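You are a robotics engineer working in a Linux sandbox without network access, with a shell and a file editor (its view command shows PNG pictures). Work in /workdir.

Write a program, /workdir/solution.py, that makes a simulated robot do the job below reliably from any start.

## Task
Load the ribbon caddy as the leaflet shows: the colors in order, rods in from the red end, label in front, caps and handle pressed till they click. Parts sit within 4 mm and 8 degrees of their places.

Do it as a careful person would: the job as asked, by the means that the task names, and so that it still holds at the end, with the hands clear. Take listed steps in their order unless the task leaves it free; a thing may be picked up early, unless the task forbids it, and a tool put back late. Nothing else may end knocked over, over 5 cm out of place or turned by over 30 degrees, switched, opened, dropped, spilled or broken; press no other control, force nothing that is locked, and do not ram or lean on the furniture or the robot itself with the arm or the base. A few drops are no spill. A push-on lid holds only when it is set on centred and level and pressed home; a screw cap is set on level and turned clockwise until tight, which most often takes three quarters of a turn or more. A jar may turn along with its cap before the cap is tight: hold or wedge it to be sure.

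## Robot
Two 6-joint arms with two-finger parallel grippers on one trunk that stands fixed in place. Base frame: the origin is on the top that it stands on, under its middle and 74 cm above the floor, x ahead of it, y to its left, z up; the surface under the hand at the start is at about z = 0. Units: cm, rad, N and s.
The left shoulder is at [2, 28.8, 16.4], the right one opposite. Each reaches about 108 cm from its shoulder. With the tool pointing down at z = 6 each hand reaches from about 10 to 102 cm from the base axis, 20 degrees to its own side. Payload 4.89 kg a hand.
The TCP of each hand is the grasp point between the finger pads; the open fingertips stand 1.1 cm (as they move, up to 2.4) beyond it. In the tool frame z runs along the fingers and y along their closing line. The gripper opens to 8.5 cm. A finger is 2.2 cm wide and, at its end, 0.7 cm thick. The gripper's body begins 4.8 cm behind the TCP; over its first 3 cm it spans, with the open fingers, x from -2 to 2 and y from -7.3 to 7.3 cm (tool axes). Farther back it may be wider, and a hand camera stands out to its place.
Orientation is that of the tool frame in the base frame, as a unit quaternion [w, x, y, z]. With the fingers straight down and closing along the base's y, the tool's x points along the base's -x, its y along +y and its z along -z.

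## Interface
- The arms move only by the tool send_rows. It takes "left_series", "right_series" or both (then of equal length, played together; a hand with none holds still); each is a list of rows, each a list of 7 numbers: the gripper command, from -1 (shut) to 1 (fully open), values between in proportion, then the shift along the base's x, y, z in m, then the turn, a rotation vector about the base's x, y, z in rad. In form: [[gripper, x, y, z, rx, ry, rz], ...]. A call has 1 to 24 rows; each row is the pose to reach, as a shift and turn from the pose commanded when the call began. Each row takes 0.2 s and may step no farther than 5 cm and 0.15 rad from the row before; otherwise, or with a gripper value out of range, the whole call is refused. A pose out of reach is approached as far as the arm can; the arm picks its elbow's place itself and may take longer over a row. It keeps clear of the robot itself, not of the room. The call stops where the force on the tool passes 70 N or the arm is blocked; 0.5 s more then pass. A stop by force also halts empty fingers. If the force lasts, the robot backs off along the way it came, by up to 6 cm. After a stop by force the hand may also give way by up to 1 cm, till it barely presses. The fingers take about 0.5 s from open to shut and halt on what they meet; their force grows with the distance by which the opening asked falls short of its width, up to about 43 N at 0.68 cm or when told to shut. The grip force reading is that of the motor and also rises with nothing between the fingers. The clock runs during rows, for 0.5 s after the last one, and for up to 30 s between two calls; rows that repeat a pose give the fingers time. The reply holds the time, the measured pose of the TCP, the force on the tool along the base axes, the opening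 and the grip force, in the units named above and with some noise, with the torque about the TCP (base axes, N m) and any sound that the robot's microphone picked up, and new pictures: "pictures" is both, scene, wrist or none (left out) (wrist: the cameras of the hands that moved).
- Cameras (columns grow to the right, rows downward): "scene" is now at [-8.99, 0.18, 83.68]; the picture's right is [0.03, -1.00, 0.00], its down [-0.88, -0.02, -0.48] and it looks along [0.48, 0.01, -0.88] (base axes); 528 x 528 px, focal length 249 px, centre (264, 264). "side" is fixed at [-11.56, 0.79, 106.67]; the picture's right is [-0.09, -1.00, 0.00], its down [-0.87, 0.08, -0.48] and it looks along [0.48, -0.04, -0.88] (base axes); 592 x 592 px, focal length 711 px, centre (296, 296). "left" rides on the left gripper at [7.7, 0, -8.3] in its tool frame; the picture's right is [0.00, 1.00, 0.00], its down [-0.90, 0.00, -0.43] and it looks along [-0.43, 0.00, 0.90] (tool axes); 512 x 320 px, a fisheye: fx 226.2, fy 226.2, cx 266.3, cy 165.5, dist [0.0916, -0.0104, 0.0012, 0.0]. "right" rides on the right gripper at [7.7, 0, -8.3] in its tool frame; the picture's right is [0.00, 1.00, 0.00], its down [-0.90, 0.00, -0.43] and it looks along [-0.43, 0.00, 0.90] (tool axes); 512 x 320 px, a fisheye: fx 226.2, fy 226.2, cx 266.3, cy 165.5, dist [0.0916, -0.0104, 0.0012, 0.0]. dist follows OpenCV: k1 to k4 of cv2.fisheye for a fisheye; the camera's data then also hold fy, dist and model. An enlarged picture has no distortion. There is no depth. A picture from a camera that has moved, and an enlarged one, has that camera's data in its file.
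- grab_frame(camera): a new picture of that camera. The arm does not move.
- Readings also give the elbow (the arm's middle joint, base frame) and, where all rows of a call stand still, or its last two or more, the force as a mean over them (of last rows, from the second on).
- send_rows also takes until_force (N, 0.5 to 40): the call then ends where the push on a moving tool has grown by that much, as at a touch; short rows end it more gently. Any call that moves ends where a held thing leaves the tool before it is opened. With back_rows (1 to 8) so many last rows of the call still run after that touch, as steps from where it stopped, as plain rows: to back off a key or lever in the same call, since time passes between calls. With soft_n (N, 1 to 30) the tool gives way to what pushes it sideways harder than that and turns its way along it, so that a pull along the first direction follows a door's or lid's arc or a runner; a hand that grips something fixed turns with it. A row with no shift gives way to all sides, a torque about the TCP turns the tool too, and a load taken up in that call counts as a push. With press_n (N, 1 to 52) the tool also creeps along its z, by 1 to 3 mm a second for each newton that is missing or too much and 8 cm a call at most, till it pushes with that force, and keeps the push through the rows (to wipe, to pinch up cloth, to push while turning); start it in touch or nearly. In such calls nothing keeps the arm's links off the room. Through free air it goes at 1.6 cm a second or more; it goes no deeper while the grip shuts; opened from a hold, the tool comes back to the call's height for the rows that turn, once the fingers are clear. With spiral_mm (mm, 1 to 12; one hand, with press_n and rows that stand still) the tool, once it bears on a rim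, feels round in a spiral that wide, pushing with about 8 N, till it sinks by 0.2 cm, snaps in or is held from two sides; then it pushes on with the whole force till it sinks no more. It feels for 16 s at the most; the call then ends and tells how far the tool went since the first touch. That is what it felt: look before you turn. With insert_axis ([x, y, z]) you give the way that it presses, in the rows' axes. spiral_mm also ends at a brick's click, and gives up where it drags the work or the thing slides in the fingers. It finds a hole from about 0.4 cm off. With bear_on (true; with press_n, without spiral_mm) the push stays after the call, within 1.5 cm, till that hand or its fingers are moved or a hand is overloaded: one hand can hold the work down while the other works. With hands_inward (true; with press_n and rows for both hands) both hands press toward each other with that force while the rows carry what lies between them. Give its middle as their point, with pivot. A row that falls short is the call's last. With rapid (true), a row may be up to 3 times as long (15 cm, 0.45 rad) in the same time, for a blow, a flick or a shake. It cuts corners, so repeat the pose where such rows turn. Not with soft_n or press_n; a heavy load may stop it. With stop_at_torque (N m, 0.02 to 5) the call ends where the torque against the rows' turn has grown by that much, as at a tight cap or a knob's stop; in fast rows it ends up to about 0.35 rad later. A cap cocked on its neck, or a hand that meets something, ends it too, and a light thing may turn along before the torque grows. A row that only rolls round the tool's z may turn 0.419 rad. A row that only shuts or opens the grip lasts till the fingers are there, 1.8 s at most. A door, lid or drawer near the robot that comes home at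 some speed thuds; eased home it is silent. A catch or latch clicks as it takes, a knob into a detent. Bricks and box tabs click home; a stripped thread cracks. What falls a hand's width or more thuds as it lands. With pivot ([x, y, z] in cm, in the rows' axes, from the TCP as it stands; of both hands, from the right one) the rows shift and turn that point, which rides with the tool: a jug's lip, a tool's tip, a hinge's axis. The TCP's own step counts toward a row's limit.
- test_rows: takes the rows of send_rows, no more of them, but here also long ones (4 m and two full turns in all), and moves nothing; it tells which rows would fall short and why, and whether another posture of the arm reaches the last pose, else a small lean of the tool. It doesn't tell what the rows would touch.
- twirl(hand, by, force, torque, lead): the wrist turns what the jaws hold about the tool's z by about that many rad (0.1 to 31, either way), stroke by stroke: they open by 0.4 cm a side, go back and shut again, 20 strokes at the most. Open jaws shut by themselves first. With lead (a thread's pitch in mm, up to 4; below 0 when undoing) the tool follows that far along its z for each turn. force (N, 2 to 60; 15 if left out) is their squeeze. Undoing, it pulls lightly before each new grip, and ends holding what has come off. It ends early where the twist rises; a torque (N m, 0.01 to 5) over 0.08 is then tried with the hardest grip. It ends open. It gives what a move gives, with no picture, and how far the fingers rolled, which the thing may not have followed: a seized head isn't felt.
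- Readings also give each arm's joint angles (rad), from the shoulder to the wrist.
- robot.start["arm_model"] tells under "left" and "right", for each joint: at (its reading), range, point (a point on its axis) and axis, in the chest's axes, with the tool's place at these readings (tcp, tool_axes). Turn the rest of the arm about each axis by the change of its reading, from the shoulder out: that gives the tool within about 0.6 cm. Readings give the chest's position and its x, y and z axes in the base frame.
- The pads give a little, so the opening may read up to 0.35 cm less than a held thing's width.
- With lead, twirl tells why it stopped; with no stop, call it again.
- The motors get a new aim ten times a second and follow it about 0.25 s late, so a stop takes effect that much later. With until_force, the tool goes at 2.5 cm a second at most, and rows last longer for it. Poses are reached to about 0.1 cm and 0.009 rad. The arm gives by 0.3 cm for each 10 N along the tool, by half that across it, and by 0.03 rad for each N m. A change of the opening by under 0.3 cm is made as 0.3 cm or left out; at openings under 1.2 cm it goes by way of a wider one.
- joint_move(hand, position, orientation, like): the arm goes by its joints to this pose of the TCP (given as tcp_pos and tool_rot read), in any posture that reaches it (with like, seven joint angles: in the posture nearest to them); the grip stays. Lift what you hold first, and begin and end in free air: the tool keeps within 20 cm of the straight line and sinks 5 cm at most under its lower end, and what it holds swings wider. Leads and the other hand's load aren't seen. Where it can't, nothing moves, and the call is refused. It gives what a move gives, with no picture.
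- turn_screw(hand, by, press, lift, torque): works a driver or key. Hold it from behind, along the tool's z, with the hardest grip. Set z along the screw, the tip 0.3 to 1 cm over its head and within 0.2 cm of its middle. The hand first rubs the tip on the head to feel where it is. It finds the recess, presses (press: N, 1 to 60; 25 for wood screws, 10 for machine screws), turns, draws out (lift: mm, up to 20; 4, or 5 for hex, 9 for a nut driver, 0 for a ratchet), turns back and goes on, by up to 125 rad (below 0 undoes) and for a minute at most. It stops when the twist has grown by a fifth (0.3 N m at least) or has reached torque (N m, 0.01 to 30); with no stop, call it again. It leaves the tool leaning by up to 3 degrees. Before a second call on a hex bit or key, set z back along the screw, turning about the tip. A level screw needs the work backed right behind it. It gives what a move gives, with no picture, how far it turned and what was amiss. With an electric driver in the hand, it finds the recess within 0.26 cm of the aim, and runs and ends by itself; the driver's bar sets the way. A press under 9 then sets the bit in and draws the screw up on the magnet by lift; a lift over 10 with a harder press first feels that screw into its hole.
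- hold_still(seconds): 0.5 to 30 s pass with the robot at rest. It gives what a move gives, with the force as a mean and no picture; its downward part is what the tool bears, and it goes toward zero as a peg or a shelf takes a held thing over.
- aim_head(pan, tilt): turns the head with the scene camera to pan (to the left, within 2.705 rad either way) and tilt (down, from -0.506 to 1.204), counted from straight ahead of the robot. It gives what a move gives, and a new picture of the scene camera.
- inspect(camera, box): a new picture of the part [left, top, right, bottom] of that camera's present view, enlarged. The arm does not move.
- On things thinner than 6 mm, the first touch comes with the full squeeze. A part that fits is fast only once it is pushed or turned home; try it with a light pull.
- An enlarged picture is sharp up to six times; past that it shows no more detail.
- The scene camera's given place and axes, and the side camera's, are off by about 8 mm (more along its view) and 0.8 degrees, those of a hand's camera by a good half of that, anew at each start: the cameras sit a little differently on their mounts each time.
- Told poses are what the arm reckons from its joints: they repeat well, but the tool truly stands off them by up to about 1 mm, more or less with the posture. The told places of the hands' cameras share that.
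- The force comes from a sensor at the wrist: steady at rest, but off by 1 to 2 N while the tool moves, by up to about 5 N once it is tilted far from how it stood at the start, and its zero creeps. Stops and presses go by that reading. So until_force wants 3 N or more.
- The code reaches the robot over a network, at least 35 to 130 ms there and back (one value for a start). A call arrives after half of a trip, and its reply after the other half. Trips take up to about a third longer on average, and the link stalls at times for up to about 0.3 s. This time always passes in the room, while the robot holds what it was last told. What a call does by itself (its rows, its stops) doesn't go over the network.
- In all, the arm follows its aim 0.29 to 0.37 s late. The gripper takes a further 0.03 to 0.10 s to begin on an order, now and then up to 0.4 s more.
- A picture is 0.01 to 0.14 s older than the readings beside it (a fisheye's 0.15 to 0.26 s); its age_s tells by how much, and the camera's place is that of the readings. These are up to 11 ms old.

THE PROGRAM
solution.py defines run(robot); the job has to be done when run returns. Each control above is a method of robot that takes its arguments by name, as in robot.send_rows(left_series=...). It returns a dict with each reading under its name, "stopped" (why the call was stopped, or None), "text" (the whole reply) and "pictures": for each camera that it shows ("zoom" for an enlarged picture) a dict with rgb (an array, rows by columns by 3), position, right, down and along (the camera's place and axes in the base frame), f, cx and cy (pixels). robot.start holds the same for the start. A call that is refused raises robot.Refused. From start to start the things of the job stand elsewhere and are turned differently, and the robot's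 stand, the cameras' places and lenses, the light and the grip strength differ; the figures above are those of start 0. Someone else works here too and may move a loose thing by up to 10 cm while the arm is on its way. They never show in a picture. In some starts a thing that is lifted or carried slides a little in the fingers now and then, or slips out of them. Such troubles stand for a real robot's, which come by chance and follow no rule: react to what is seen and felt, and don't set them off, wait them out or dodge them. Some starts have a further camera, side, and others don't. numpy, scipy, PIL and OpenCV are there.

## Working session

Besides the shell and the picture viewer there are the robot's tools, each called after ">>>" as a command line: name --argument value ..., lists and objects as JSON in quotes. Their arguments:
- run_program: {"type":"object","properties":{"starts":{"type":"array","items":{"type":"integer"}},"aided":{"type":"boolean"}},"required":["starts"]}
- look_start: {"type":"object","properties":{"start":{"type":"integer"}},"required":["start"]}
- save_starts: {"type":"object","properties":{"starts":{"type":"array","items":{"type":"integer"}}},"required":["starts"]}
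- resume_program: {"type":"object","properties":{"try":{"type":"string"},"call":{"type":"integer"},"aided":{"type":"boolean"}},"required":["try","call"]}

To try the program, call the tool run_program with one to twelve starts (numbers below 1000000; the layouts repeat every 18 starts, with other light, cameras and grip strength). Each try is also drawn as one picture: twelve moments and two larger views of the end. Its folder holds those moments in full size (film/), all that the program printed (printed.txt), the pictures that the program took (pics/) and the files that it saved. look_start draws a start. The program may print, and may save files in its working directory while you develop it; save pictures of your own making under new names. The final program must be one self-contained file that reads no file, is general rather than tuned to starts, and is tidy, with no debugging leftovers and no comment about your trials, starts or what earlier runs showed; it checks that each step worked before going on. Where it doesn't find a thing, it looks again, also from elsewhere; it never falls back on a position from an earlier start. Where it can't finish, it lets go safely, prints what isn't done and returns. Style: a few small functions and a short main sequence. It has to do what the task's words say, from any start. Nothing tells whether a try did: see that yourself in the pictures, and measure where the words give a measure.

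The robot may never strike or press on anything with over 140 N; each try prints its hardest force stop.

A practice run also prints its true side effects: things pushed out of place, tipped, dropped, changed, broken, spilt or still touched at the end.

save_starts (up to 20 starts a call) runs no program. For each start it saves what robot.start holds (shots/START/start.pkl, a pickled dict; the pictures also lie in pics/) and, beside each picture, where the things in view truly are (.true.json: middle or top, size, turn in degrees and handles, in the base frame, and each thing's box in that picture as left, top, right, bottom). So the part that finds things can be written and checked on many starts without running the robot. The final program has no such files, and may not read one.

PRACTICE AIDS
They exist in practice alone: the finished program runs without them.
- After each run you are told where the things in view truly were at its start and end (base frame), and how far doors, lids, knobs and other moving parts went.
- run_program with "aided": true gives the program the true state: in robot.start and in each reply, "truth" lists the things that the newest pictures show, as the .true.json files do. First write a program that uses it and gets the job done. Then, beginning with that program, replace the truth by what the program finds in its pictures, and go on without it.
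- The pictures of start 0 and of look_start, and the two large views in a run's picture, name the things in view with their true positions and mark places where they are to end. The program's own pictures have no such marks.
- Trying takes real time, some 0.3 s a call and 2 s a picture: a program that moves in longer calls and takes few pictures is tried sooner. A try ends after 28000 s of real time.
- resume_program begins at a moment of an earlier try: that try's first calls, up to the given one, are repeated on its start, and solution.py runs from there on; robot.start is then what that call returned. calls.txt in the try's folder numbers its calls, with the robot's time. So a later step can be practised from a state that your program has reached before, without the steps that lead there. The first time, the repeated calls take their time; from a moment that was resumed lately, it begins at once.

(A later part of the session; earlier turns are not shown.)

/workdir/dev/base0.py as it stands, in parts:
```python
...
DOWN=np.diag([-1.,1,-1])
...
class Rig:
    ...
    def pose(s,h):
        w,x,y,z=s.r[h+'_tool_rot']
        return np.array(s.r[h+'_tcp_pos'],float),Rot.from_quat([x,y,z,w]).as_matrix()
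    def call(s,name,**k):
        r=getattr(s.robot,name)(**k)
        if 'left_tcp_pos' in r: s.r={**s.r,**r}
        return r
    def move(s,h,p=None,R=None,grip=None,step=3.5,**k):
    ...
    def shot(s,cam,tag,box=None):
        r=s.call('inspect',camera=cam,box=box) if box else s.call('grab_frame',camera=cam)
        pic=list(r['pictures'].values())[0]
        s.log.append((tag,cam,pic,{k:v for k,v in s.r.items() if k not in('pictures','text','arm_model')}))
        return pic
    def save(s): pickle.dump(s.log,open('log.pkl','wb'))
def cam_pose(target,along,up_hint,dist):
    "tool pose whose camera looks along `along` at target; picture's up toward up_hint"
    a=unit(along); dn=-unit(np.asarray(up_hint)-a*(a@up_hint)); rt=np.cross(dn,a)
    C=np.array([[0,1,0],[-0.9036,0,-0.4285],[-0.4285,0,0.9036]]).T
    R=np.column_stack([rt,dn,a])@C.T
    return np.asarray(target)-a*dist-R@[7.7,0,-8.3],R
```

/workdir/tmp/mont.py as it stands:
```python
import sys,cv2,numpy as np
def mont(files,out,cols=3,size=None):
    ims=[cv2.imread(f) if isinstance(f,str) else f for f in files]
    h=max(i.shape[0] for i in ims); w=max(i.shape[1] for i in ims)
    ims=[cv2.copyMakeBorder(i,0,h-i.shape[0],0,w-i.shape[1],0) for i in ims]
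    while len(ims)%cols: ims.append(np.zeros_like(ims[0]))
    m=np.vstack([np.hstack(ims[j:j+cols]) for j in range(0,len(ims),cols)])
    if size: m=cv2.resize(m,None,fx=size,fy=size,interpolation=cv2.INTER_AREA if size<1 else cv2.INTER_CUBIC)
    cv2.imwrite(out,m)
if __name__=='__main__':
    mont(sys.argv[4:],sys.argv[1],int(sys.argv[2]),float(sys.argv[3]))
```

View /workdir/tmp/a.png

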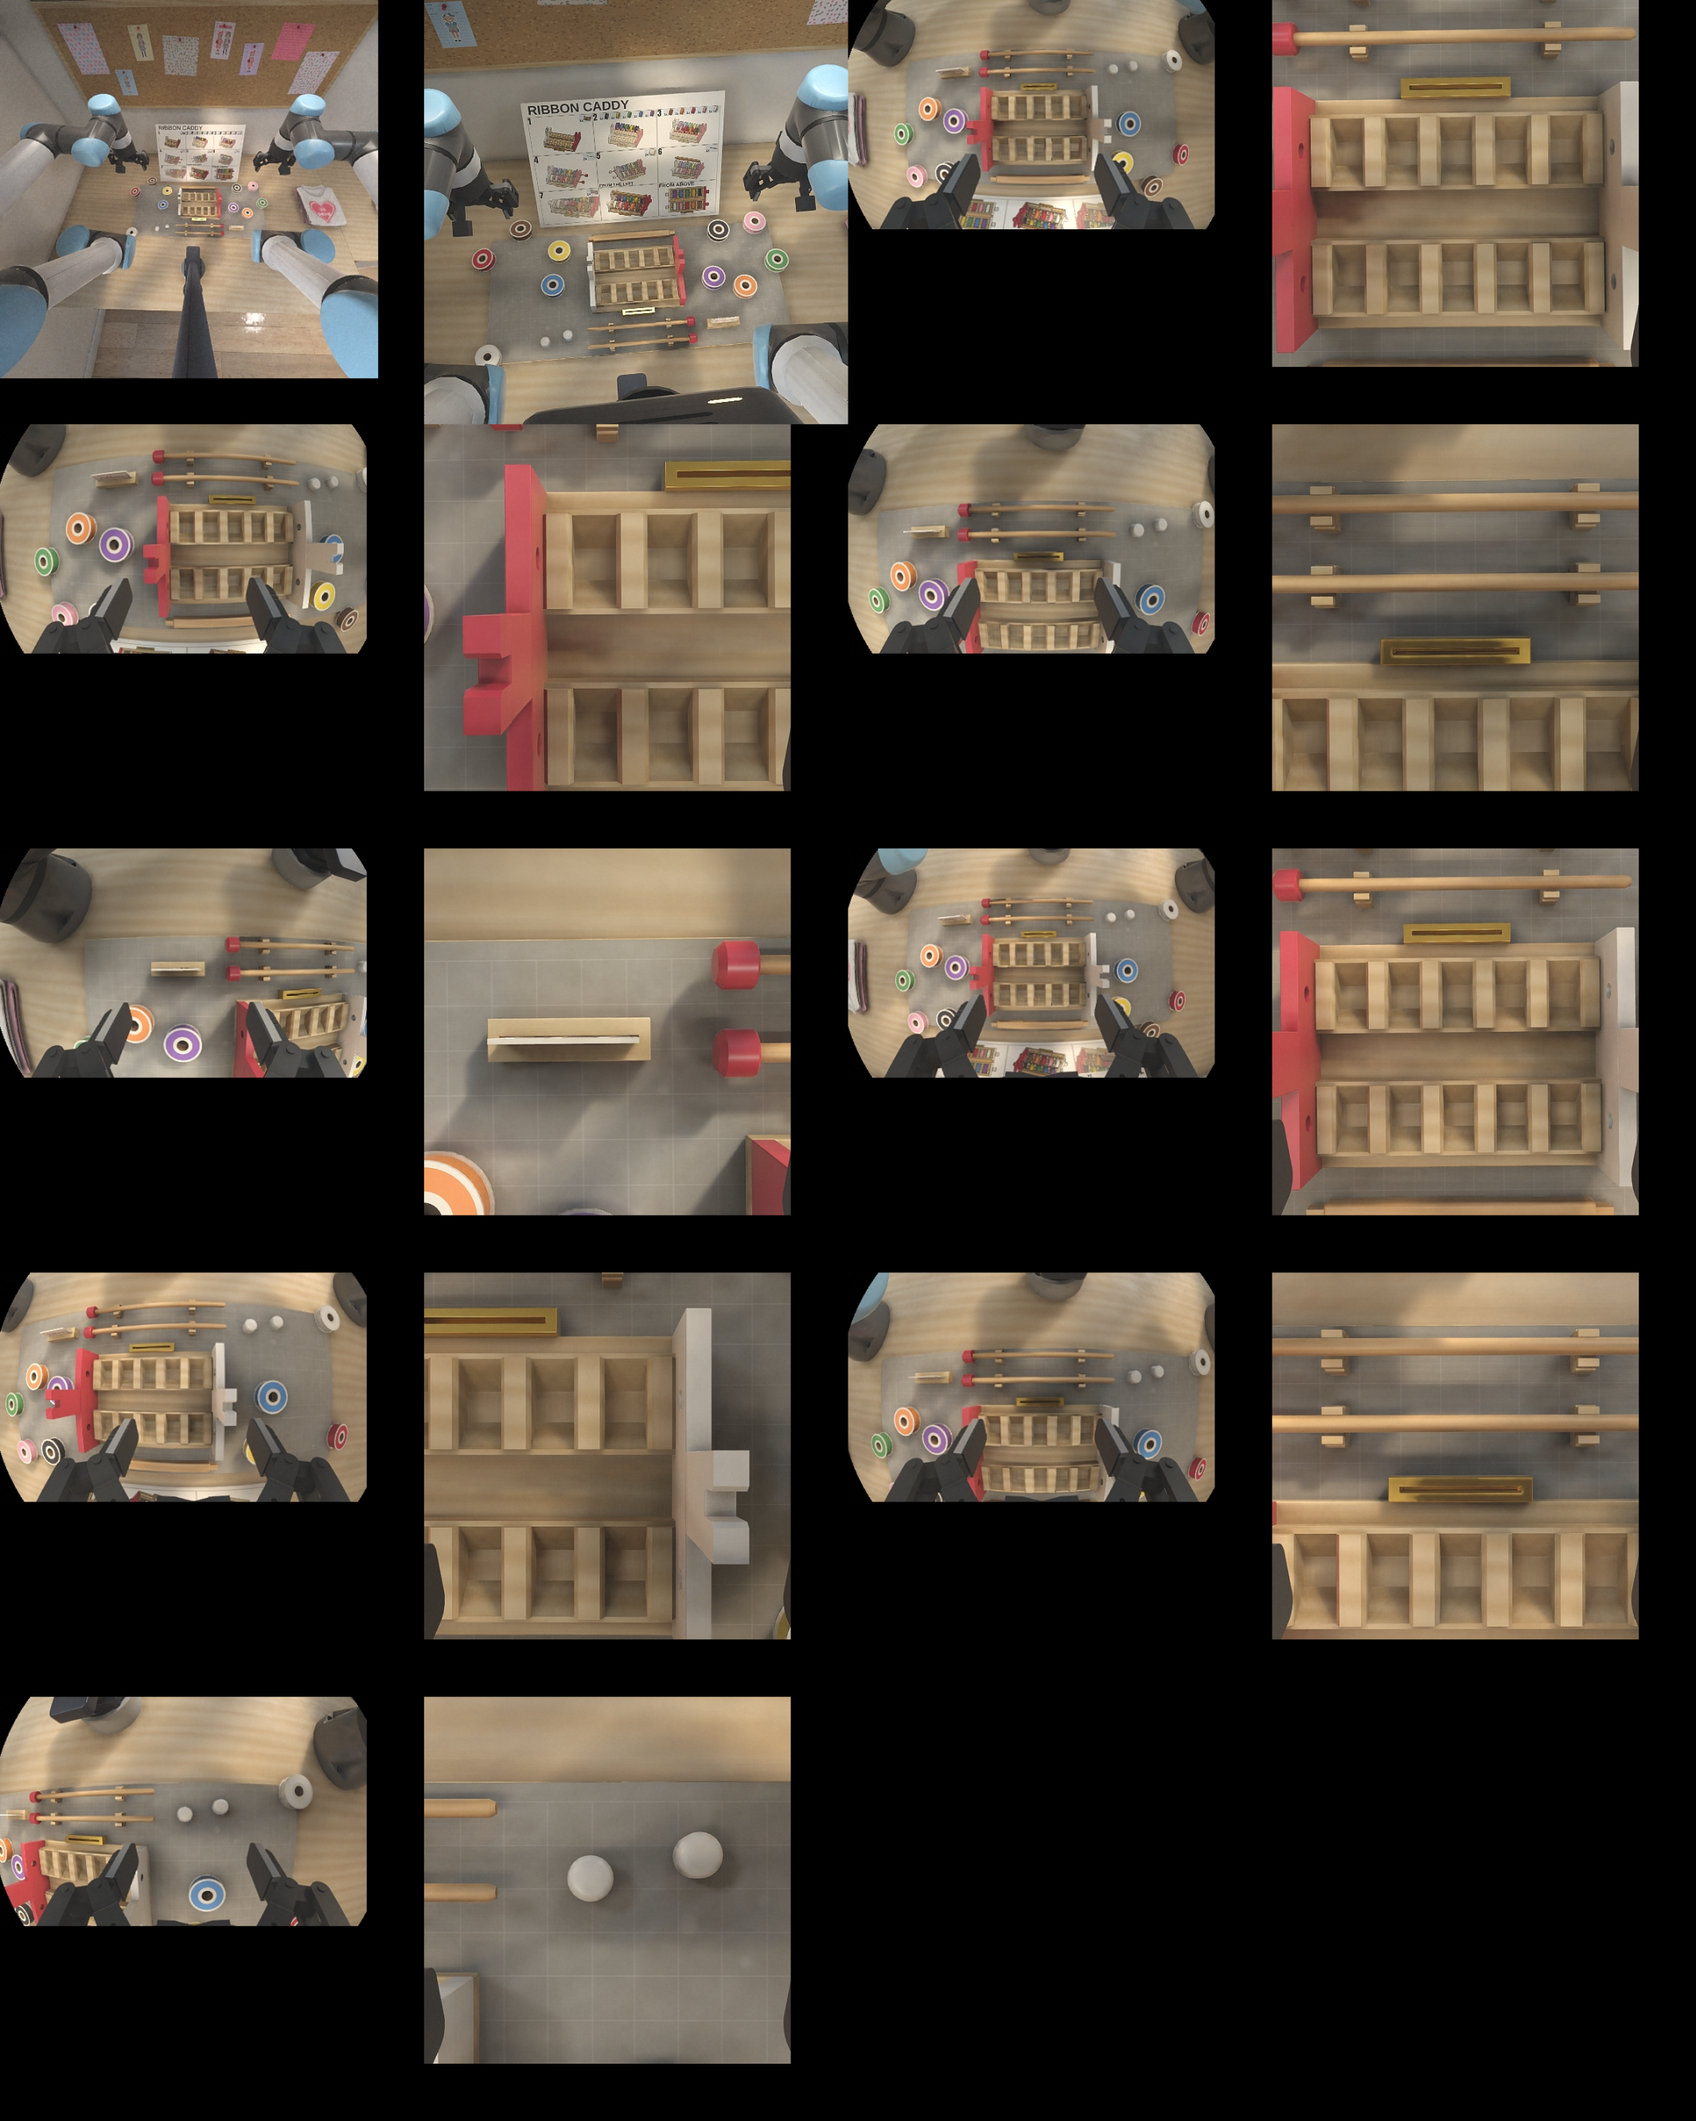

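```bash
cd /workdir; cat > dev/kin.py <<'E'
import numpy as np, pickle
from scipy.spatial.transform import Rotation as Rot
S=pickle.load(open('/workdir/shots/0/start.pkl','rb'))
J=[0,1,3,4,5,6]
class Arm:
    def __init__(s,h,start=S):
        m=start['arm_model'][h]; c=np.array(start['chest position'])
        s.h=h; s.at=np.array(m['at'])[J]; s.pt=np.array(m['point'])[J]+c; s.ax=np.array(m['axis'])[J]
        s.ax/=np.linalg.norm(s.ax,axis=1)[:,None]
        s.rng=np.array(m['range'])[J]; s.tcp=np.array(m['tcp'])+c; s.R=np.array(m['tool_axes']).T
    def fk(s,q):
        R=np.eye(3); t=np.zeros(3); P=[];A=[]
        for i in range(6):
            P.append(R@s.pt[i]+t); A.append(R@s.ax[i])
            Q=Rot.from_rotvec(s.ax[i]*(q[i]-s.at[i])).as_matrix()
            t=t+R@(s.pt[i]-Q@s.pt[i]); R=R@Q
        return R@s.tcp+t,R@s.R,np.array(P),np.array(A)
    def ik(s,p,R,q,n=40):
        q=np.array(q,float)
        for _ in range(n):
            p0,R0,P,A=s.fk(q)
            e=np.r_[(p-p0)/30,Rot.from_matrix(R@R0.T).as_rotvec()]
            if np.linalg.norm(e)<1e-4: break
            Jm=np.vstack([np.cross(A,p0-P).T/30,A.T])
            dq=np.linalg.solve(Jm.T@Jm+1e-4*np.eye(6),Jm.T@e)
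            q=np.clip(q+dq*min(1,0.3/np.abs(dq).max()),s.rng[:,0],s.rng[:,1])
        return q,np.linalg.norm(e)
    def follow(s,q,p,R,n=20):
        p0,R0,_,_=s.fk(q); w=Rot.from_matrix(R@R0.T).as_rotvec(); out=[]
        for i in range(1,n+1):
            q,e=s.ik(p0+(p-p0)*i/n,Rot.from_rotvec(w*i/n).as_matrix()@R0,q); out.append((q,e))
        return out
    def solve(s,p,R):
        return s.follow(s.at,np.asarray(p,float),R)[-1]
    def joints(s,q):
        p,R,P,A=s.fk(q)
        return dict(sh=P[1],el=P[2],w1=P[3],w2=P[4],w3=p-R[:,2]*24.2,fl=P[5],tcp=p)
E
cat > tmp/t.py <<'E'
import sys; sys.path.insert(0,'dev')
from kin import *; from base0 import *
np.set_printoptions(precision=2,suppress=True,linewidth=200)
c=np.array([28,-2.7,3.])
for h,sg in (('right',-1),('left',1)):
    a=Arm(h)
    for tag,tg,al,up,d in [
        ('front',c+[-5,0,0],[.5,0,-.85],[-1,0,0],24),
        ('back',c,[-.4,0,-.9],[-1,0,0],28),
        ('side',c+[0,sg*9,2],[0,-sg*.75,-.66],[0,0,-1],24),
        ('side2',c+[0,sg*9,2],[0.35,-sg*.8,-.5],[0,0,-1],24),
        ('side3',c+[0,-sg*9,2],[0,-sg*.7,-.7],[0,0,-1],28),
        ('side4',c+[0,sg*9,2],[0,-sg*.4,-.9],[0,0,1],24),
        ]:
        p,R=cam_pose(tg,al,np.array(up,float),d)
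        q,e=a.solve(p,R)
        print(h,tag,p,R[:,2],'cam',p+R@[7.7,0,-8.3],'q',q,'e%.3f'%e,{k:v for k,v in a.joints(q).items() if k in('w1','w2','w3')})
E
python3 tmp/t.py
```

```text
right front [19.24 -2.7  16.1 ] [ 0.09  0.   -1.  ] cam [10.83 -2.7  23.69] q [ 0.96 -0.14  2.21  2.12  1.64  0.96] e0.000 {'w1': array([ 21.78, -18.17,  39.7 ]), 'w2': array([ 11.36, -10.9 ,  39.7 ]), 'w3': array([17.09, -2.7 , 40.21])}
right back [38.09 -2.7  17.34] [-0.76  0.   -0.65] cam [39.37 -2.7  28.59] q [0.45 0.46 1.47 1.13 1.23 0.31] e0.000 {'w1': array([ 55.77, -17.15,  40.35]), 'w2': array([50.24, -5.71, 40.35]), 'w3': array([56.45, -2.7 , 33.11])}
right side [ 28.   -19.36  16.27] [ 0.    0.4  -0.92] cam [ 28.   -29.72  20.86] q [-0.02 -0.65  2.52  1.87  1.16 -1.59] e0.000 {'w1': array([ 17.82, -41.48,  38.58]), 'w2': array([ 18.01, -28.78,  38.58]), 'w3': array([ 28.  , -28.93,  38.5 ])}
right side2 [ 24.09 -20.65  14.51] [ 0.23  0.52 -0.82] cam [ 19.65 -30.78  16.93] q [-0.47 -1.32  2.69  1.34  0.96 -1.64] e0.000 {'w1': array([  3.91, -40.17,  34.76]), 'w2': array([  9.63, -28.82,  34.76]), 'w3': array([ 18.55, -33.31,  34.37])}
right side3 [28.   -3.46 19.57] [ 0.    0.34 -0.94] cam [ 28.  -13.5  24.8] q [ 0.58 -0.24  2.26  2.22  1.29 -0.96] e0.000 {'w1': array([ 26.75, -27.6 ,  40.45]), 'w2': array([ 19.79, -16.96,  40.45]), 'w3': array([ 28.  , -11.59,  42.36])}
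right side4 [ 28.   -20.17  15.68] [ 0.    0.76 -0.65] cam [ 28.   -21.45  26.93] q [-0.49 -0.73  2.61  1.38  0.84  0.89] e0.000 {'w1': array([ 14.28, -45.62,  36.26]), 'w2': array([ 20.25, -34.4 ,  36.26]), 'w3': array([ 28.  , -38.52,  31.45])}
left front [19.24 -2.7  16.1 ] [ 0.09  0.   -1.  ] cam [10.83 -2.7  23.69] q [ 1.03 -0.    2.08  2.13  1.65  1.03] e0.000 {'w1': array([22.87, 12.38, 39.76]), 'w2': array([11.97,  5.87, 39.76]), 'w3': array([17.09, -2.7 , 40.21])}
left back [38.09 -2.7  17.34] [-0.76  0.   -0.65] cam [39.37 -2.7  28.59] q [0.52 0.54 1.36 1.11 1.18 0.36] e0.000 {'w1': array([56.73, 11.82, 40.2 ]), 'w2': array([50.36,  0.82, 40.21]), 'w3': array([56.45, -2.7 , 33.11])}
left side [28.   13.96 16.27] [ 0.   -0.4  -0.92] cam [28.   24.32 20.86] q [ 0.21 -0.5   2.49  2.09  1.17 -1.34] e0.000 {'w1': array([20.95, 38.05, 37.6 ]), 'w2': array([18.26, 25.63, 37.6 ]), 'w3': array([28.  , 23.53, 38.5 ])}
left side2 [24.09 15.25 14.51] [ 0.23 -0.52 -0.82] cam [19.65 25.38 16.93] q [ 0.05 -0.93  2.77  2.14  1.04 -1.02] e0.000 {'w1': array([ 9.69, 41.1 , 31.4 ]), 'w2': array([ 9.01, 28.42, 31.4 ]), 'w3': array([18.54, 27.91, 34.37])}
left side3 [28.   -1.94 19.57] [ 0.   -0.34 -0.94] cam [28.   8.1 24.8] q [ 0.7  -0.11  2.17  2.29  1.31 -0.85] e0.000 {'w1': array([28.65, 22.18, 40.14]), 'w2': array([20.51, 12.43, 40.14]), 'w3': array([28.  ,  6.19, 42.36])}
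left side4 [28.   14.77 15.68] [ 0.   -0.76 -0.65] cam [28.   16.05 26.93] q [-0.22 -0.65  2.65  1.75  0.74  1.24] e0.000 {'w1': array([15.8 , 43.45, 33.89]), 'w2': array([18.53, 31.04, 33.89]), 'w3': array([28.  , 33.12, 31.45])}
```

```bash
cd /workdir; cat dev/base0.py > solution.py; cat >> solution.py <<'E'
def run(robot):
    g=Rig(robot)
    c=np.array([28,-2.7,3.])
    g.move('left',[35,28,25],DOWN)
    g.move('right',[35,-30,25],DOWN)
    B=[186,85,346,245]; B2=[156,20,376,240]
    for h,sg in (('right',-1),('left',1)):
        for tag,tg,al,up,d in [
        ('top',c,[0,0,-1],[-1,0,0],26),
        ('front',c+[-5,0,0],[.5,0,-.85],[-1,0,0],24),
        ('back',c,[-.35,0,-.9],[-1,0,0],27),
        ('side3',c+[0,-sg*9,2],[0,-sg*.7,-.7],[0,0,-1],28),
        ('side',c+[0,sg*9,2],[0,-sg*.75,-.66],[0,0,-1],22),
        ('side5',c+[0,sg*9,2],[-.3,-sg*.85,-.45],[0,0,-1],22),
            ]:
            p,R=cam_pose(tg,al,np.array(up,float),d)
            g.move(h,p,R); g.call('hold_still',seconds=0.5); g.shot(h,tag); g.shot(h,tag+'z',B if 'side' in tag else B2)
            if tag=='side': g.shot('scene','hand',[300,170,420,290] if h=='right' else [130,170,250,290])
        g.move(h,[35,sg*30,25],DOWN)
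    for gr in (1,0,-1):
        g.move('left',grip=gr); g.call('hold_still',seconds=1); g.shot('left','fingers%d'%gr); g.shot('left','fingersz%d'%gr,[166,120,366,320])
        print(g.r['left_opening'])
    g.save()
E
```

```text
(no output)
```

>>> run_program --starts '[0]' --aided true

```text
start 0: the program ran to its end; ended at 63 s after 66 calls; force stops 0; side effects: none; picture: runs/004_start0/film.png
truly, at the start (base frame, cm): purple satin reel middle [28.0, -19.7, 1.7], turned -90.0 degrees; blue satin reel middle [29.0, 15.3, 1.7], turned 73.0 degrees; green satin reel middle [30.9, -34.4, 1.7], turned 121.0 degrees; yellow satin reel middle [37.0, 13.8, 1.7], turned -90.0 degrees; black satin reel middle [39.3, -22.6, 1.7], turned 45.0 degrees; white satin reel middle [14.7, 28.5, 1.7], turned 116.0 degrees; pink satin reel middle [40.7, -31.3, 1.7], turned -138.0 degrees; red satin reel middle [36.6, 30.7, 1.4], turned -134.0 degrees; orange satin reel middle [25.4, -26.2, 1.7], turned -87.0 degrees; brown satin reel middle [43.3, 22.6, 1.4], turned -171.0 degrees; red headed rod middle [18.6, -2.9, 2.4], turned -180.0 degrees; red headed rod middle [15.0, -2.9, 2.4], turned -180.0 degrees; caddy label middle [18.0, -20.2, 2.8], turned -90.0 degrees; white rod cap middle [18.0, 12.3, 1.6], turned -90.0 degrees; white rod cap middle [17.0, 17.0, 1.6], turned 149.0 degrees; caddy handle middle [39.7, -2.7, 1.5], turned -90.0 degrees
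truly, at the end (base frame, cm): purple satin reel middle [28.0, -19.7, 1.7], turned -90.0 degrees; blue satin reel middle [29.0, 15.3, 1.7], turned 73.0 degrees; green satin reel middle [30.9, -34.4, 1.7], turned 121.0 degrees; yellow satin reel middle [37.0, 13.8, 1.7], turned -90.0 degrees; black satin reel middle [39.3, -22.6, 1.7], turned 45.0 degrees; white satin reel middle [14.7, 28.5, 1.7], turned 116.0 degrees; pink satin reel middle [40.7, -31.3, 1.7], turned -138.0 degrees; red satin reel middle [36.6, 30.7, 1.4], turned -134.0 degrees; orange satin reel middle [25.4, -26.2, 1.7], turned -87.0 degrees; brown satin reel middle [43.3, 22.6, 1.4], turned -171.0 degrees; red headed rod middle [18.6, -2.9, 2.4], turned -180.0 degrees; red headed rod middle [15.0, -2.9, 2.4], turned -180.0 degrees; caddy label middle [18.0, -20.2, 2.8], turned -90.0 degrees; white rod cap middle [18.0, 12.3, 1.6], turned -90.0 degrees; white rod cap middle [17.0, 17.0, 1.6], turned 149.0 degrees; caddy handle middle [39.7, -2.7, 1.5], turned -90.0 degrees
left to [35 28 25] err [0.02 0.   0.03] [-0.002  0.     0.002] q [0.019, -0.48, 0.0, 2.175, 1.696, 1.569, 0.021]
right to [ 35 -30  25] err [ 0.03 -0.01 -0.05] [-0.002 -0.002  0.002] q [-0.047, -0.504, 0.0, 2.189, 1.686, 1.573, -0.049]
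right to [31.4 -2.7 18.2] err [-0.04  0.    0.05] [-0.0004 -0.0013 -0.002 ] q [0.578, 0.136, 0.0, 1.819, 1.578, 1.335, 0.536]
right to [19.24 -2.7  16.1 ] err [ 0.01 -0.02 -0.01] [ 0.0001  0.0049 -0.002 ] q [0.958, -0.136, 0.0, 2.206, 2.117, 1.639, 0.958]
right to [37.04 -2.7  16.87] err [ 0.01  0.02 -0.04] [ 0.0042 -0.0055  0.0047] q [0.464, 0.422, 0.0, 1.536, 1.204, 1.241, 0.326]
right to [28.   -3.46 19.57] err [-0.05  0.01  0.05] [-0.003   0.0014  0.0002] q [0.581, -0.236, 0.0, 2.26, 2.213, 1.288, -0.96]
right to [ 28.   -17.86  14.95] err [ 0.03  0.05 -0.02] [ 0.0037 -0.0058  0.0002] q [0.051, -0.59, 0.0, 2.55, 1.986, 1.161, -1.515]
right to [ 30.83 -19.72  13.05] err [-0.03 -0.02  0.06] [ 0.0014  0.0016 -0.0035] q [-0.183, -0.363, 0.0, 2.48, 1.745, 1.004, -2.199]
right to [ 35 -30  25] err [ 0.08 -0.05 -0.02] [-0.002  0.002 -0.002] q [-0.049, -0.501, 0.0, 2.187, 1.682, 1.573, -0.047]
left to [31.4 -2.7 18.2] err [-0.08 -0.02 -0.08] [-0.0013 -0.0013 -0.0059] q [0.661, 0.232, 0.0, 1.712, 1.585, 1.306, 0.607]
left to [19.24 -2.7  16.1 ] err [0.03 0.02 0.11] [-0.0024  0.0029  0.0079] q [1.03, -0.005, 0.0, 2.082, 2.122, 1.644, 1.038]
left to [37.04 -2.7  16.87] err [ 0.02  0.01 -0.03] [-0.0037 -0.0018  0.0016] q [0.538, 0.499, 0.0, 1.424, 1.189, 1.187, 0.387]
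left to [28.   -1.94 19.57] err [-0.02  0.03  0.02] [-0.0014 -0.0086  0.0001] q [0.698, -0.108, 0.0, 2.171, 2.295, 1.314, -0.846]
left to [28.   12.46 14.95] err [ 0.   -0.04 -0.04] [-0.0023  0.0044  0.0005] q [0.269, -0.426, 0.0, 2.505, 2.187, 1.176, -1.281]
left to [30.83 14.32 13.05] err [ 0.04 -0.02  0.03] [-0.005  -0.0032  0.0054] q [0.003, -0.284, 0.0, 2.473, 1.941, 0.942, -1.983]
left to [35 30 25] err [0.   0.05 0.01] [-0.004  0.    -0.008] q [-0.054, -0.508, 0.0, 2.189, 1.682, 1.567, -0.061]
left to [35.   30.05 25.01] err [0. 0. 0.] [0. 0. 0.] q [-0.052, -0.508, 0.0, 2.189, 1.682, 1.567, -0.063]
8.52
left to [35.   30.05 25.01] err [ 0.   -0.01 -0.01] [-0.    -0.002  0.006] q [-0.052, -0.508, 0.0, 2.189, 1.682, 1.567, -0.054]
4.27
left to [35.   30.04 25.01] err [ 0.    0.   -0.01] [0. 0. 0.] q [-0.052, -0.508, 0.0, 2.19, 1.682, 1.567, -0.054]
0.0
```

```bash
cd /workdir; python3 - <<'E'
import pickle,sys,cv2
sys.path.insert(0,'tmp')
from mont import mont
L=pickle.load(open('runs/004_start0/log.pkl','rb'))
print([(i,t,c) for i,(t,c,p,r) in enumerate(L)])
ims=[p['rgb'][:,:,::-1].copy() for t,c,p,r in L if t.endswith('z')]
mont(ims,'tmp/a.png',3,1)
E
```

```text
[(0, 'top', 'right'), (1, 'topz', 'right'), (2, 'front', 'right'), (3, 'frontz', 'right'), (4, 'back', 'right'), (5, 'backz', 'right'), (6, 'side3', 'right'), (7, 'side3z', 'right'), (8, 'side', 'right'), (9, 'sidez', 'right'), (10, 'hand', 'scene'), (11, 'side5', 'right'), (12, 'side5z', 'right'), (13, 'top', 'left'), (14, 'topz', 'left'), (15, 'front', 'left'), (16, 'frontz', 'left'), (17, 'back', 'left'), (18, 'backz', 'left'), (19, 'side3', 'left'), (20, 'side3z', 'left'), (21, 'side', 'left'), (22, 'sidez', 'left'), (23, 'hand', 'scene'), (24, 'side5', 'left'), (25, 'side5z', 'left'), (26, 'fingers1',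 'left'), (27, 'fingersz1', 'left'), (28, 'fingers0', 'left'), (29, 'fingersz0', 'left'), (30, 'fingers-1', 'left'), (31, 'fingersz-1', 'left')]
```

View /workdir/tmp/a.png

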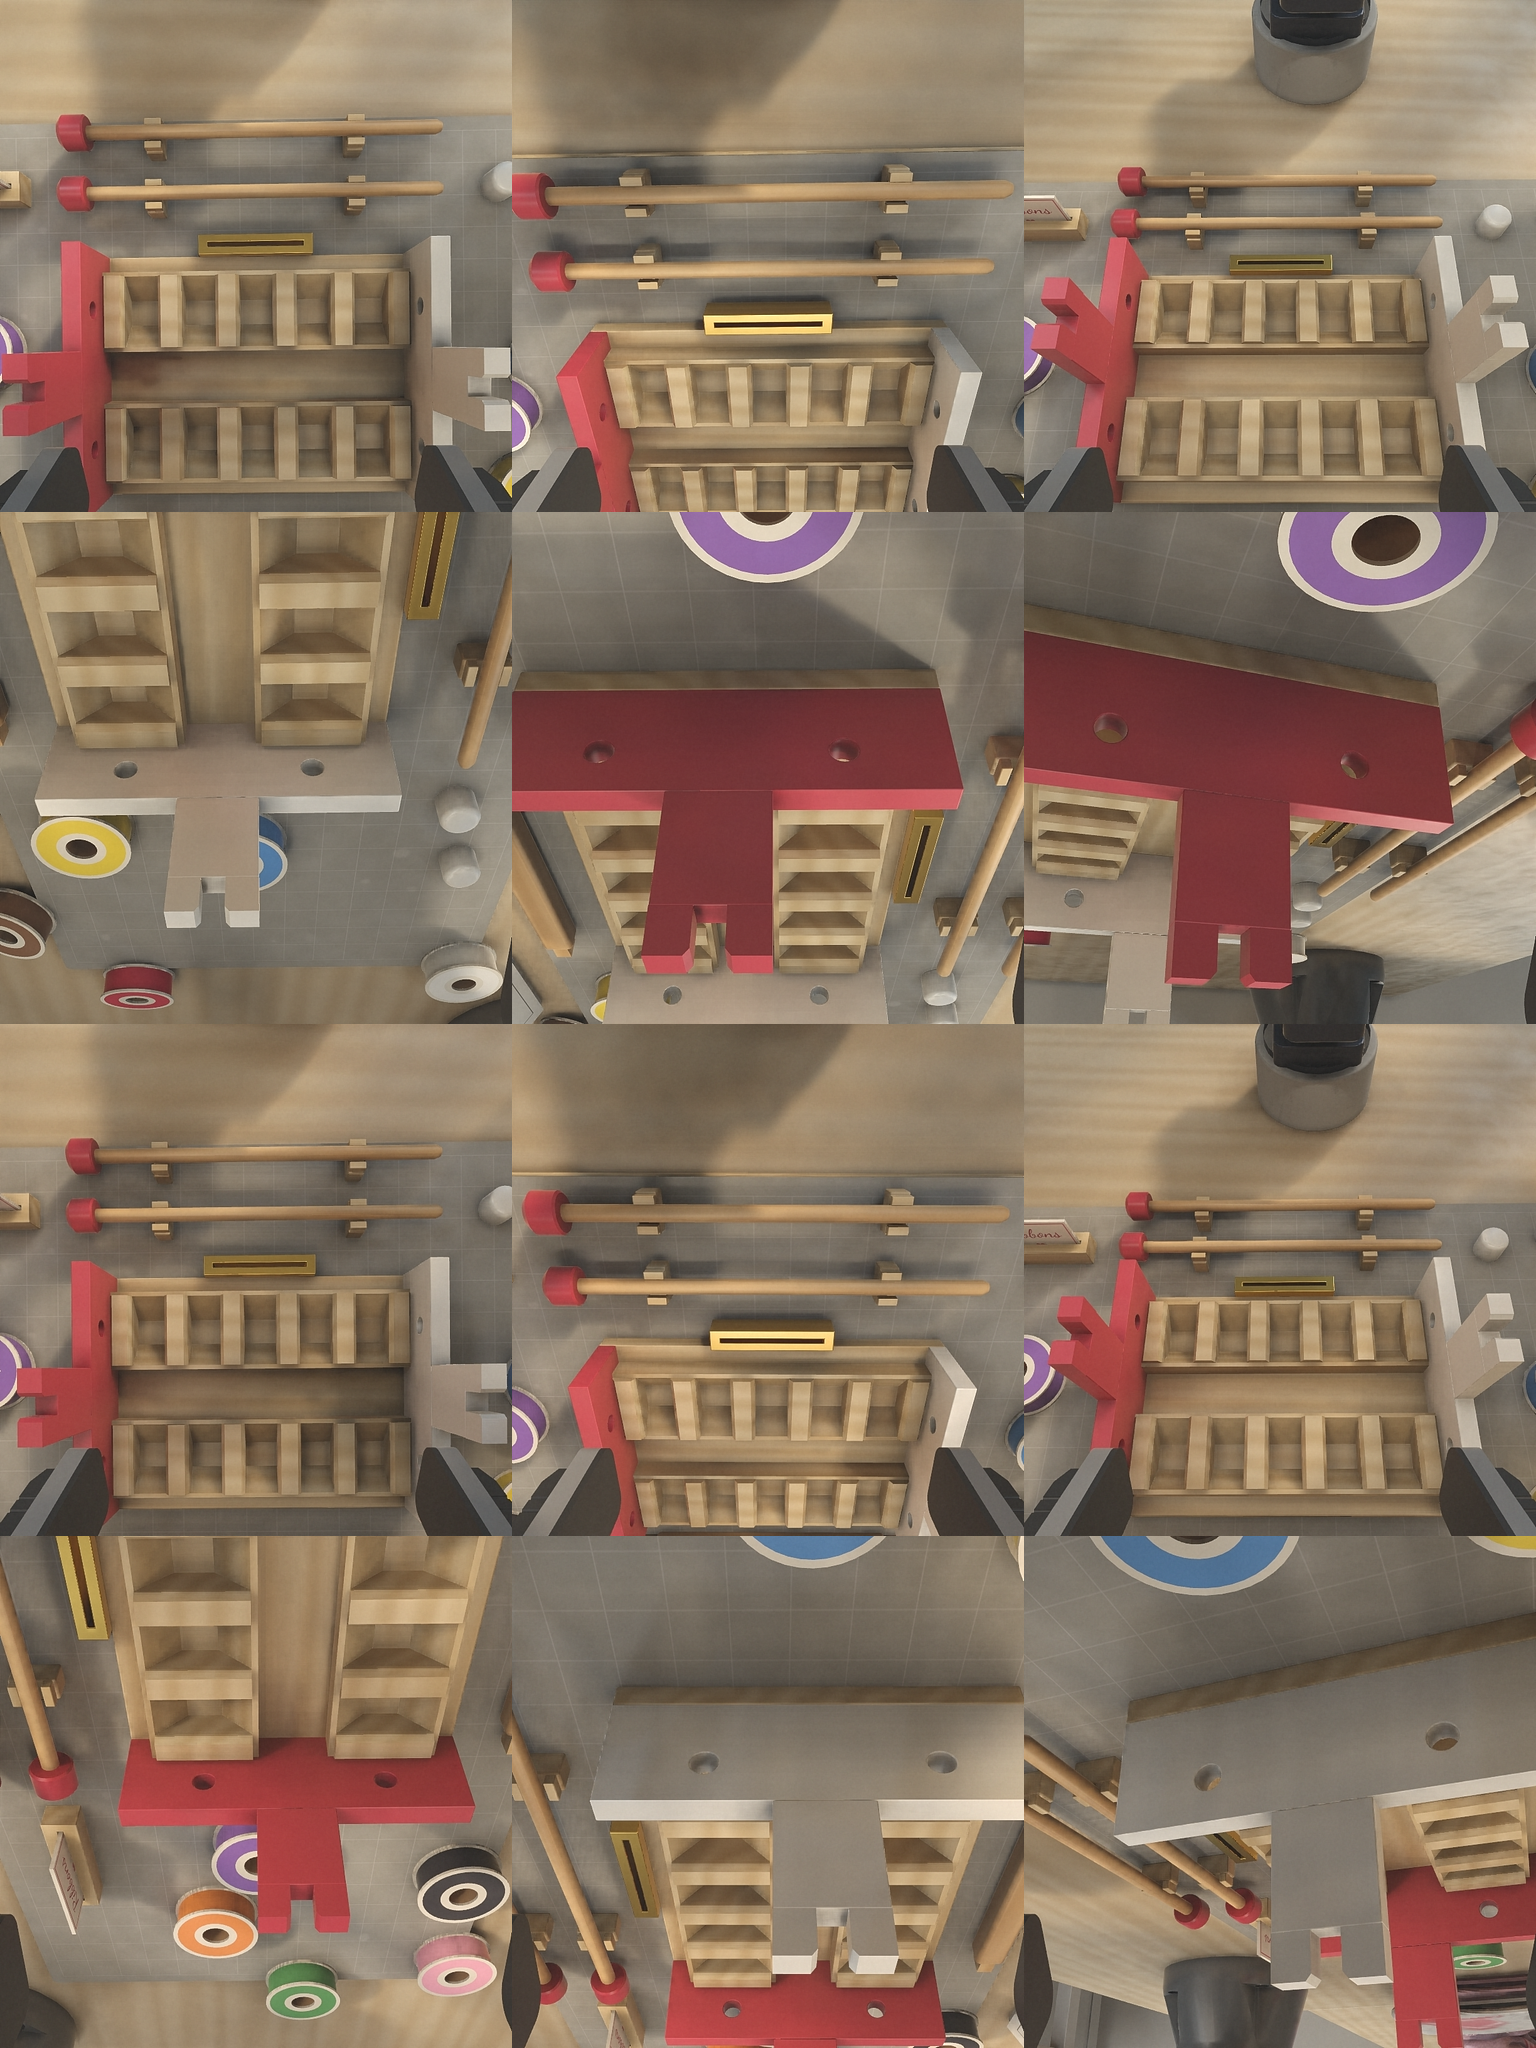

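```bash
cd /workdir; cat > dev/fitlib.py <<'E'
import numpy as np, cv2, pickle
from scipy.spatial.transform import Rotation as Rot
from scipy.ndimage import map_coordinates
def rv(w): return Rot.from_rotvec(w).as_matrix()
class View:
    def __init__(s,pic,cam):
        s.cam=cam; s.rgb=pic['rgb']; s.f=pic['f']; s.c=np.array([pic['cx'],pic['cy']])-0.5
        A=np.column_stack([pic['right'],pic['down'],pic['along']]); U,_,V=np.linalg.svd(A); s.R0=U@V; s.t0=np.array(pic['position'],float)
        s.img=cv2.GaussianBlur(np.sqrt(pic['rgb'].astype(np.float32)/255)*255,(0,0),0.8)
        s.set(np.zeros(6))
    def set(s,d):
        s.R=s.R0@rv(d[3:]); s.t=s.t0+s.R0@d[:3]
    def proj(s,P):
        q=(P-s.t)@s.R; return q[...,:2]/np.maximum(q[...,2:],1e-3)*s.f+s.c
def line(a,b,n):
    a=np.array(a,float);b=np.array(b,float); t=(np.arange(n)+.5)/n
    return a+(b-a)*t[:,None],np.tile((b-a)/np.linalg.norm(b-a),(n,1))
def circle(c,u,v,r,n):
    a=np.arange(n)*2*np.pi/n; u=np.array(u,float);v=np.array(v,float)
    return np.array(c)+r*(np.cos(a)[:,None]*u+np.sin(a)[:,None]*v),-np.sin(a)[:,None]*u+np.cos(a)[:,None]*v
def hidden(P,eye,boxes,eps=0.04):
    d=eye-P; h=np.zeros(len(P),bool)
    for lo,hi in boxes:
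        with np.errstate(divide='ignore',invalid='ignore'):
            a=(np.array(lo)+eps-P)/d; b=(np.array(hi)-eps-P)/d
        t0=np.minimum(a,b).max(1); t1=np.maximum(a,b).min(1)
        h|=(t1>np.maximum(t0,0))&(t0<1)
    return h
def search(v,uv,n,reach):
    s=np.arange(-reach-1,reach+1.01,0.5); t=np.stack([-n[:,1],n[:,0]],1)
    prof=0
    for k in (-2,0,2):
        g=(uv[:,None]+n[:,None]*s[None,:,None]+k*t[:,None]).astype(np.float32)
        prof=prof+cv2.remap(v.img,g[...,0],g[...,1],cv2.INTER_LINEAR,borderMode=cv2.BORDER_REPLICATE)/3
    G=np.linalg.norm(prof[:,2:]-prof[:,:-2],axis=2); s=s[1:-1]
    pk=np.zeros_like(G); pk[:,1:-1]=np.where((G[:,1:-1]>=G[:,2:])&(G[:,1:-1]>G[:,:-2]),G[:,1:-1],0)
    i=np.clip((np.sqrt(pk)*np.exp(-0.5*(s/reach*1.3)**2)).argmax(1),1,len(s)-2); r=np.arange(len(uv))
    a,b,c=G[r,i-1],G[r,i],G[r,i+1]
    return s[i]+0.5*np.clip(0.5*(a-c)/np.minimum(a-2*b+c,-1e-6),-1,1),pk[r,i]
E
cat > dev/fitcaddy.py <<'E'
import sys; sys.path.insert(0,'dev'); sys.path.insert(0,'tmp')
from fitlib import *; from mont import mont
from scipy.optimize import least_squares
np.set_printoptions(precision=3,suppress=True,linewidth=200)
D=dict(hx=6.8,yo=9.8,yi=8.8,zb=1.6,zw=6.2,px=1.55,zp=11,nx=.45,zn=9.6,rx=3.9,rz=4.3,rr=.5,bx0=-8.1,bx1=-6.9,by=3.3,bz=2.2,sx=-7.5,sw=.18,sy=2.9)
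def model(D,tags=False):
    globals().update(D); E=[];B=[]
    for g in (-1,1):
        for y in (g*yo,g*yi):
            for e in (-1,1):
                E+=[line([e*hx,y,zw],[e*px,y,zw],8),line([e*hx,y,zb],[e*hx,y,zw],7),line([e*px,y,zw],[e*px,y,zp],7),line([e*px,y,zp],[e*(nx+.2),y,zp],2),
                    line([e*nx,y,zn],[e*nx,y,zp-.4],2),circle([e*rx,y,rz],[1,0,0],[0,0,1],rr,12)]
            E+=[line([-nx,y,zn],[nx,y,zn],2)]
        E+=[line([-hx,g*yo,zb],[hx,g*yo,zb],12)]
        for e in (-1,1):
            E+=[line([e*hx,g*yi,zw],[e*hx,g*yo,zw],2),line([e*px,g*yi,zp],[e*px,g*yo,zp],2)]
            B.append(([min(e*nx,e*px),min(g*yi,g*yo),zn-.2],[max(e*nx,e*px),max(g*yi,g*yo),zp]))
        B+=[([-hx,min(g*yi,g*yo),0],[hx,max(g*yi,g*yo),zw]),([-px,min(g*yi,g*yo),0],[px,max(g*yi,g*yo),zn])]
        E+=[line([bx0,g*by,bz],[bx1,g*by,bz],3),line([sx+g*sw,-sy,bz],[sx+g*sw,sy,bz],8),line([sx-sw,g*sy,bz],[sx+sw,g*sy,bz],1)]
    E+=[line([bx0,-by,bz],[bx0,by,bz],8),line([bx1,-by,bz],[bx1,by,bz],8)]
    return np.vstack([e[0] for e in E]),np.vstack([e[1] for e in E]),B
def load(runs):
    V=[]
    for r in runs:
        for t,c,p,rd in pickle.load(open(r+'/log.pkl','rb')):
            if t.endswith('z') and c!='scene' and not t.startswith('top4'): v=View(p,c); v.tag=t; V.append(v)
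    return V
def draw(V,D,pose,out,extra=None):
    ims=[]
    for v in V:
        P,T,B=model(D); R=rv([0,0,pose[3]]); o=np.array(pose[:3]); ok=~hidden(P,(v.t-o)@R,B)
        im=cv2.resize(v.rgb[:,:,::-1],None,fx=1,fy=1)
        for u in v.proj(P[ok]@R.T+o): cv2.circle(im,tuple(np.round(u*16).astype(int)),16,(0,255,0),-1,cv2.LINE_AA,4)
        ims.append(im)
    mont(ims,out,3)
if __name__=='__main__':
    V=load(['runs/004_start0'])
    draw([V[i] for i in (0,2,4,6,9,10)],D,[28,-2.7,0,0],'tmp/a.png')
E
python3 dev/fitcaddy.py
```

```text
(no output)
```

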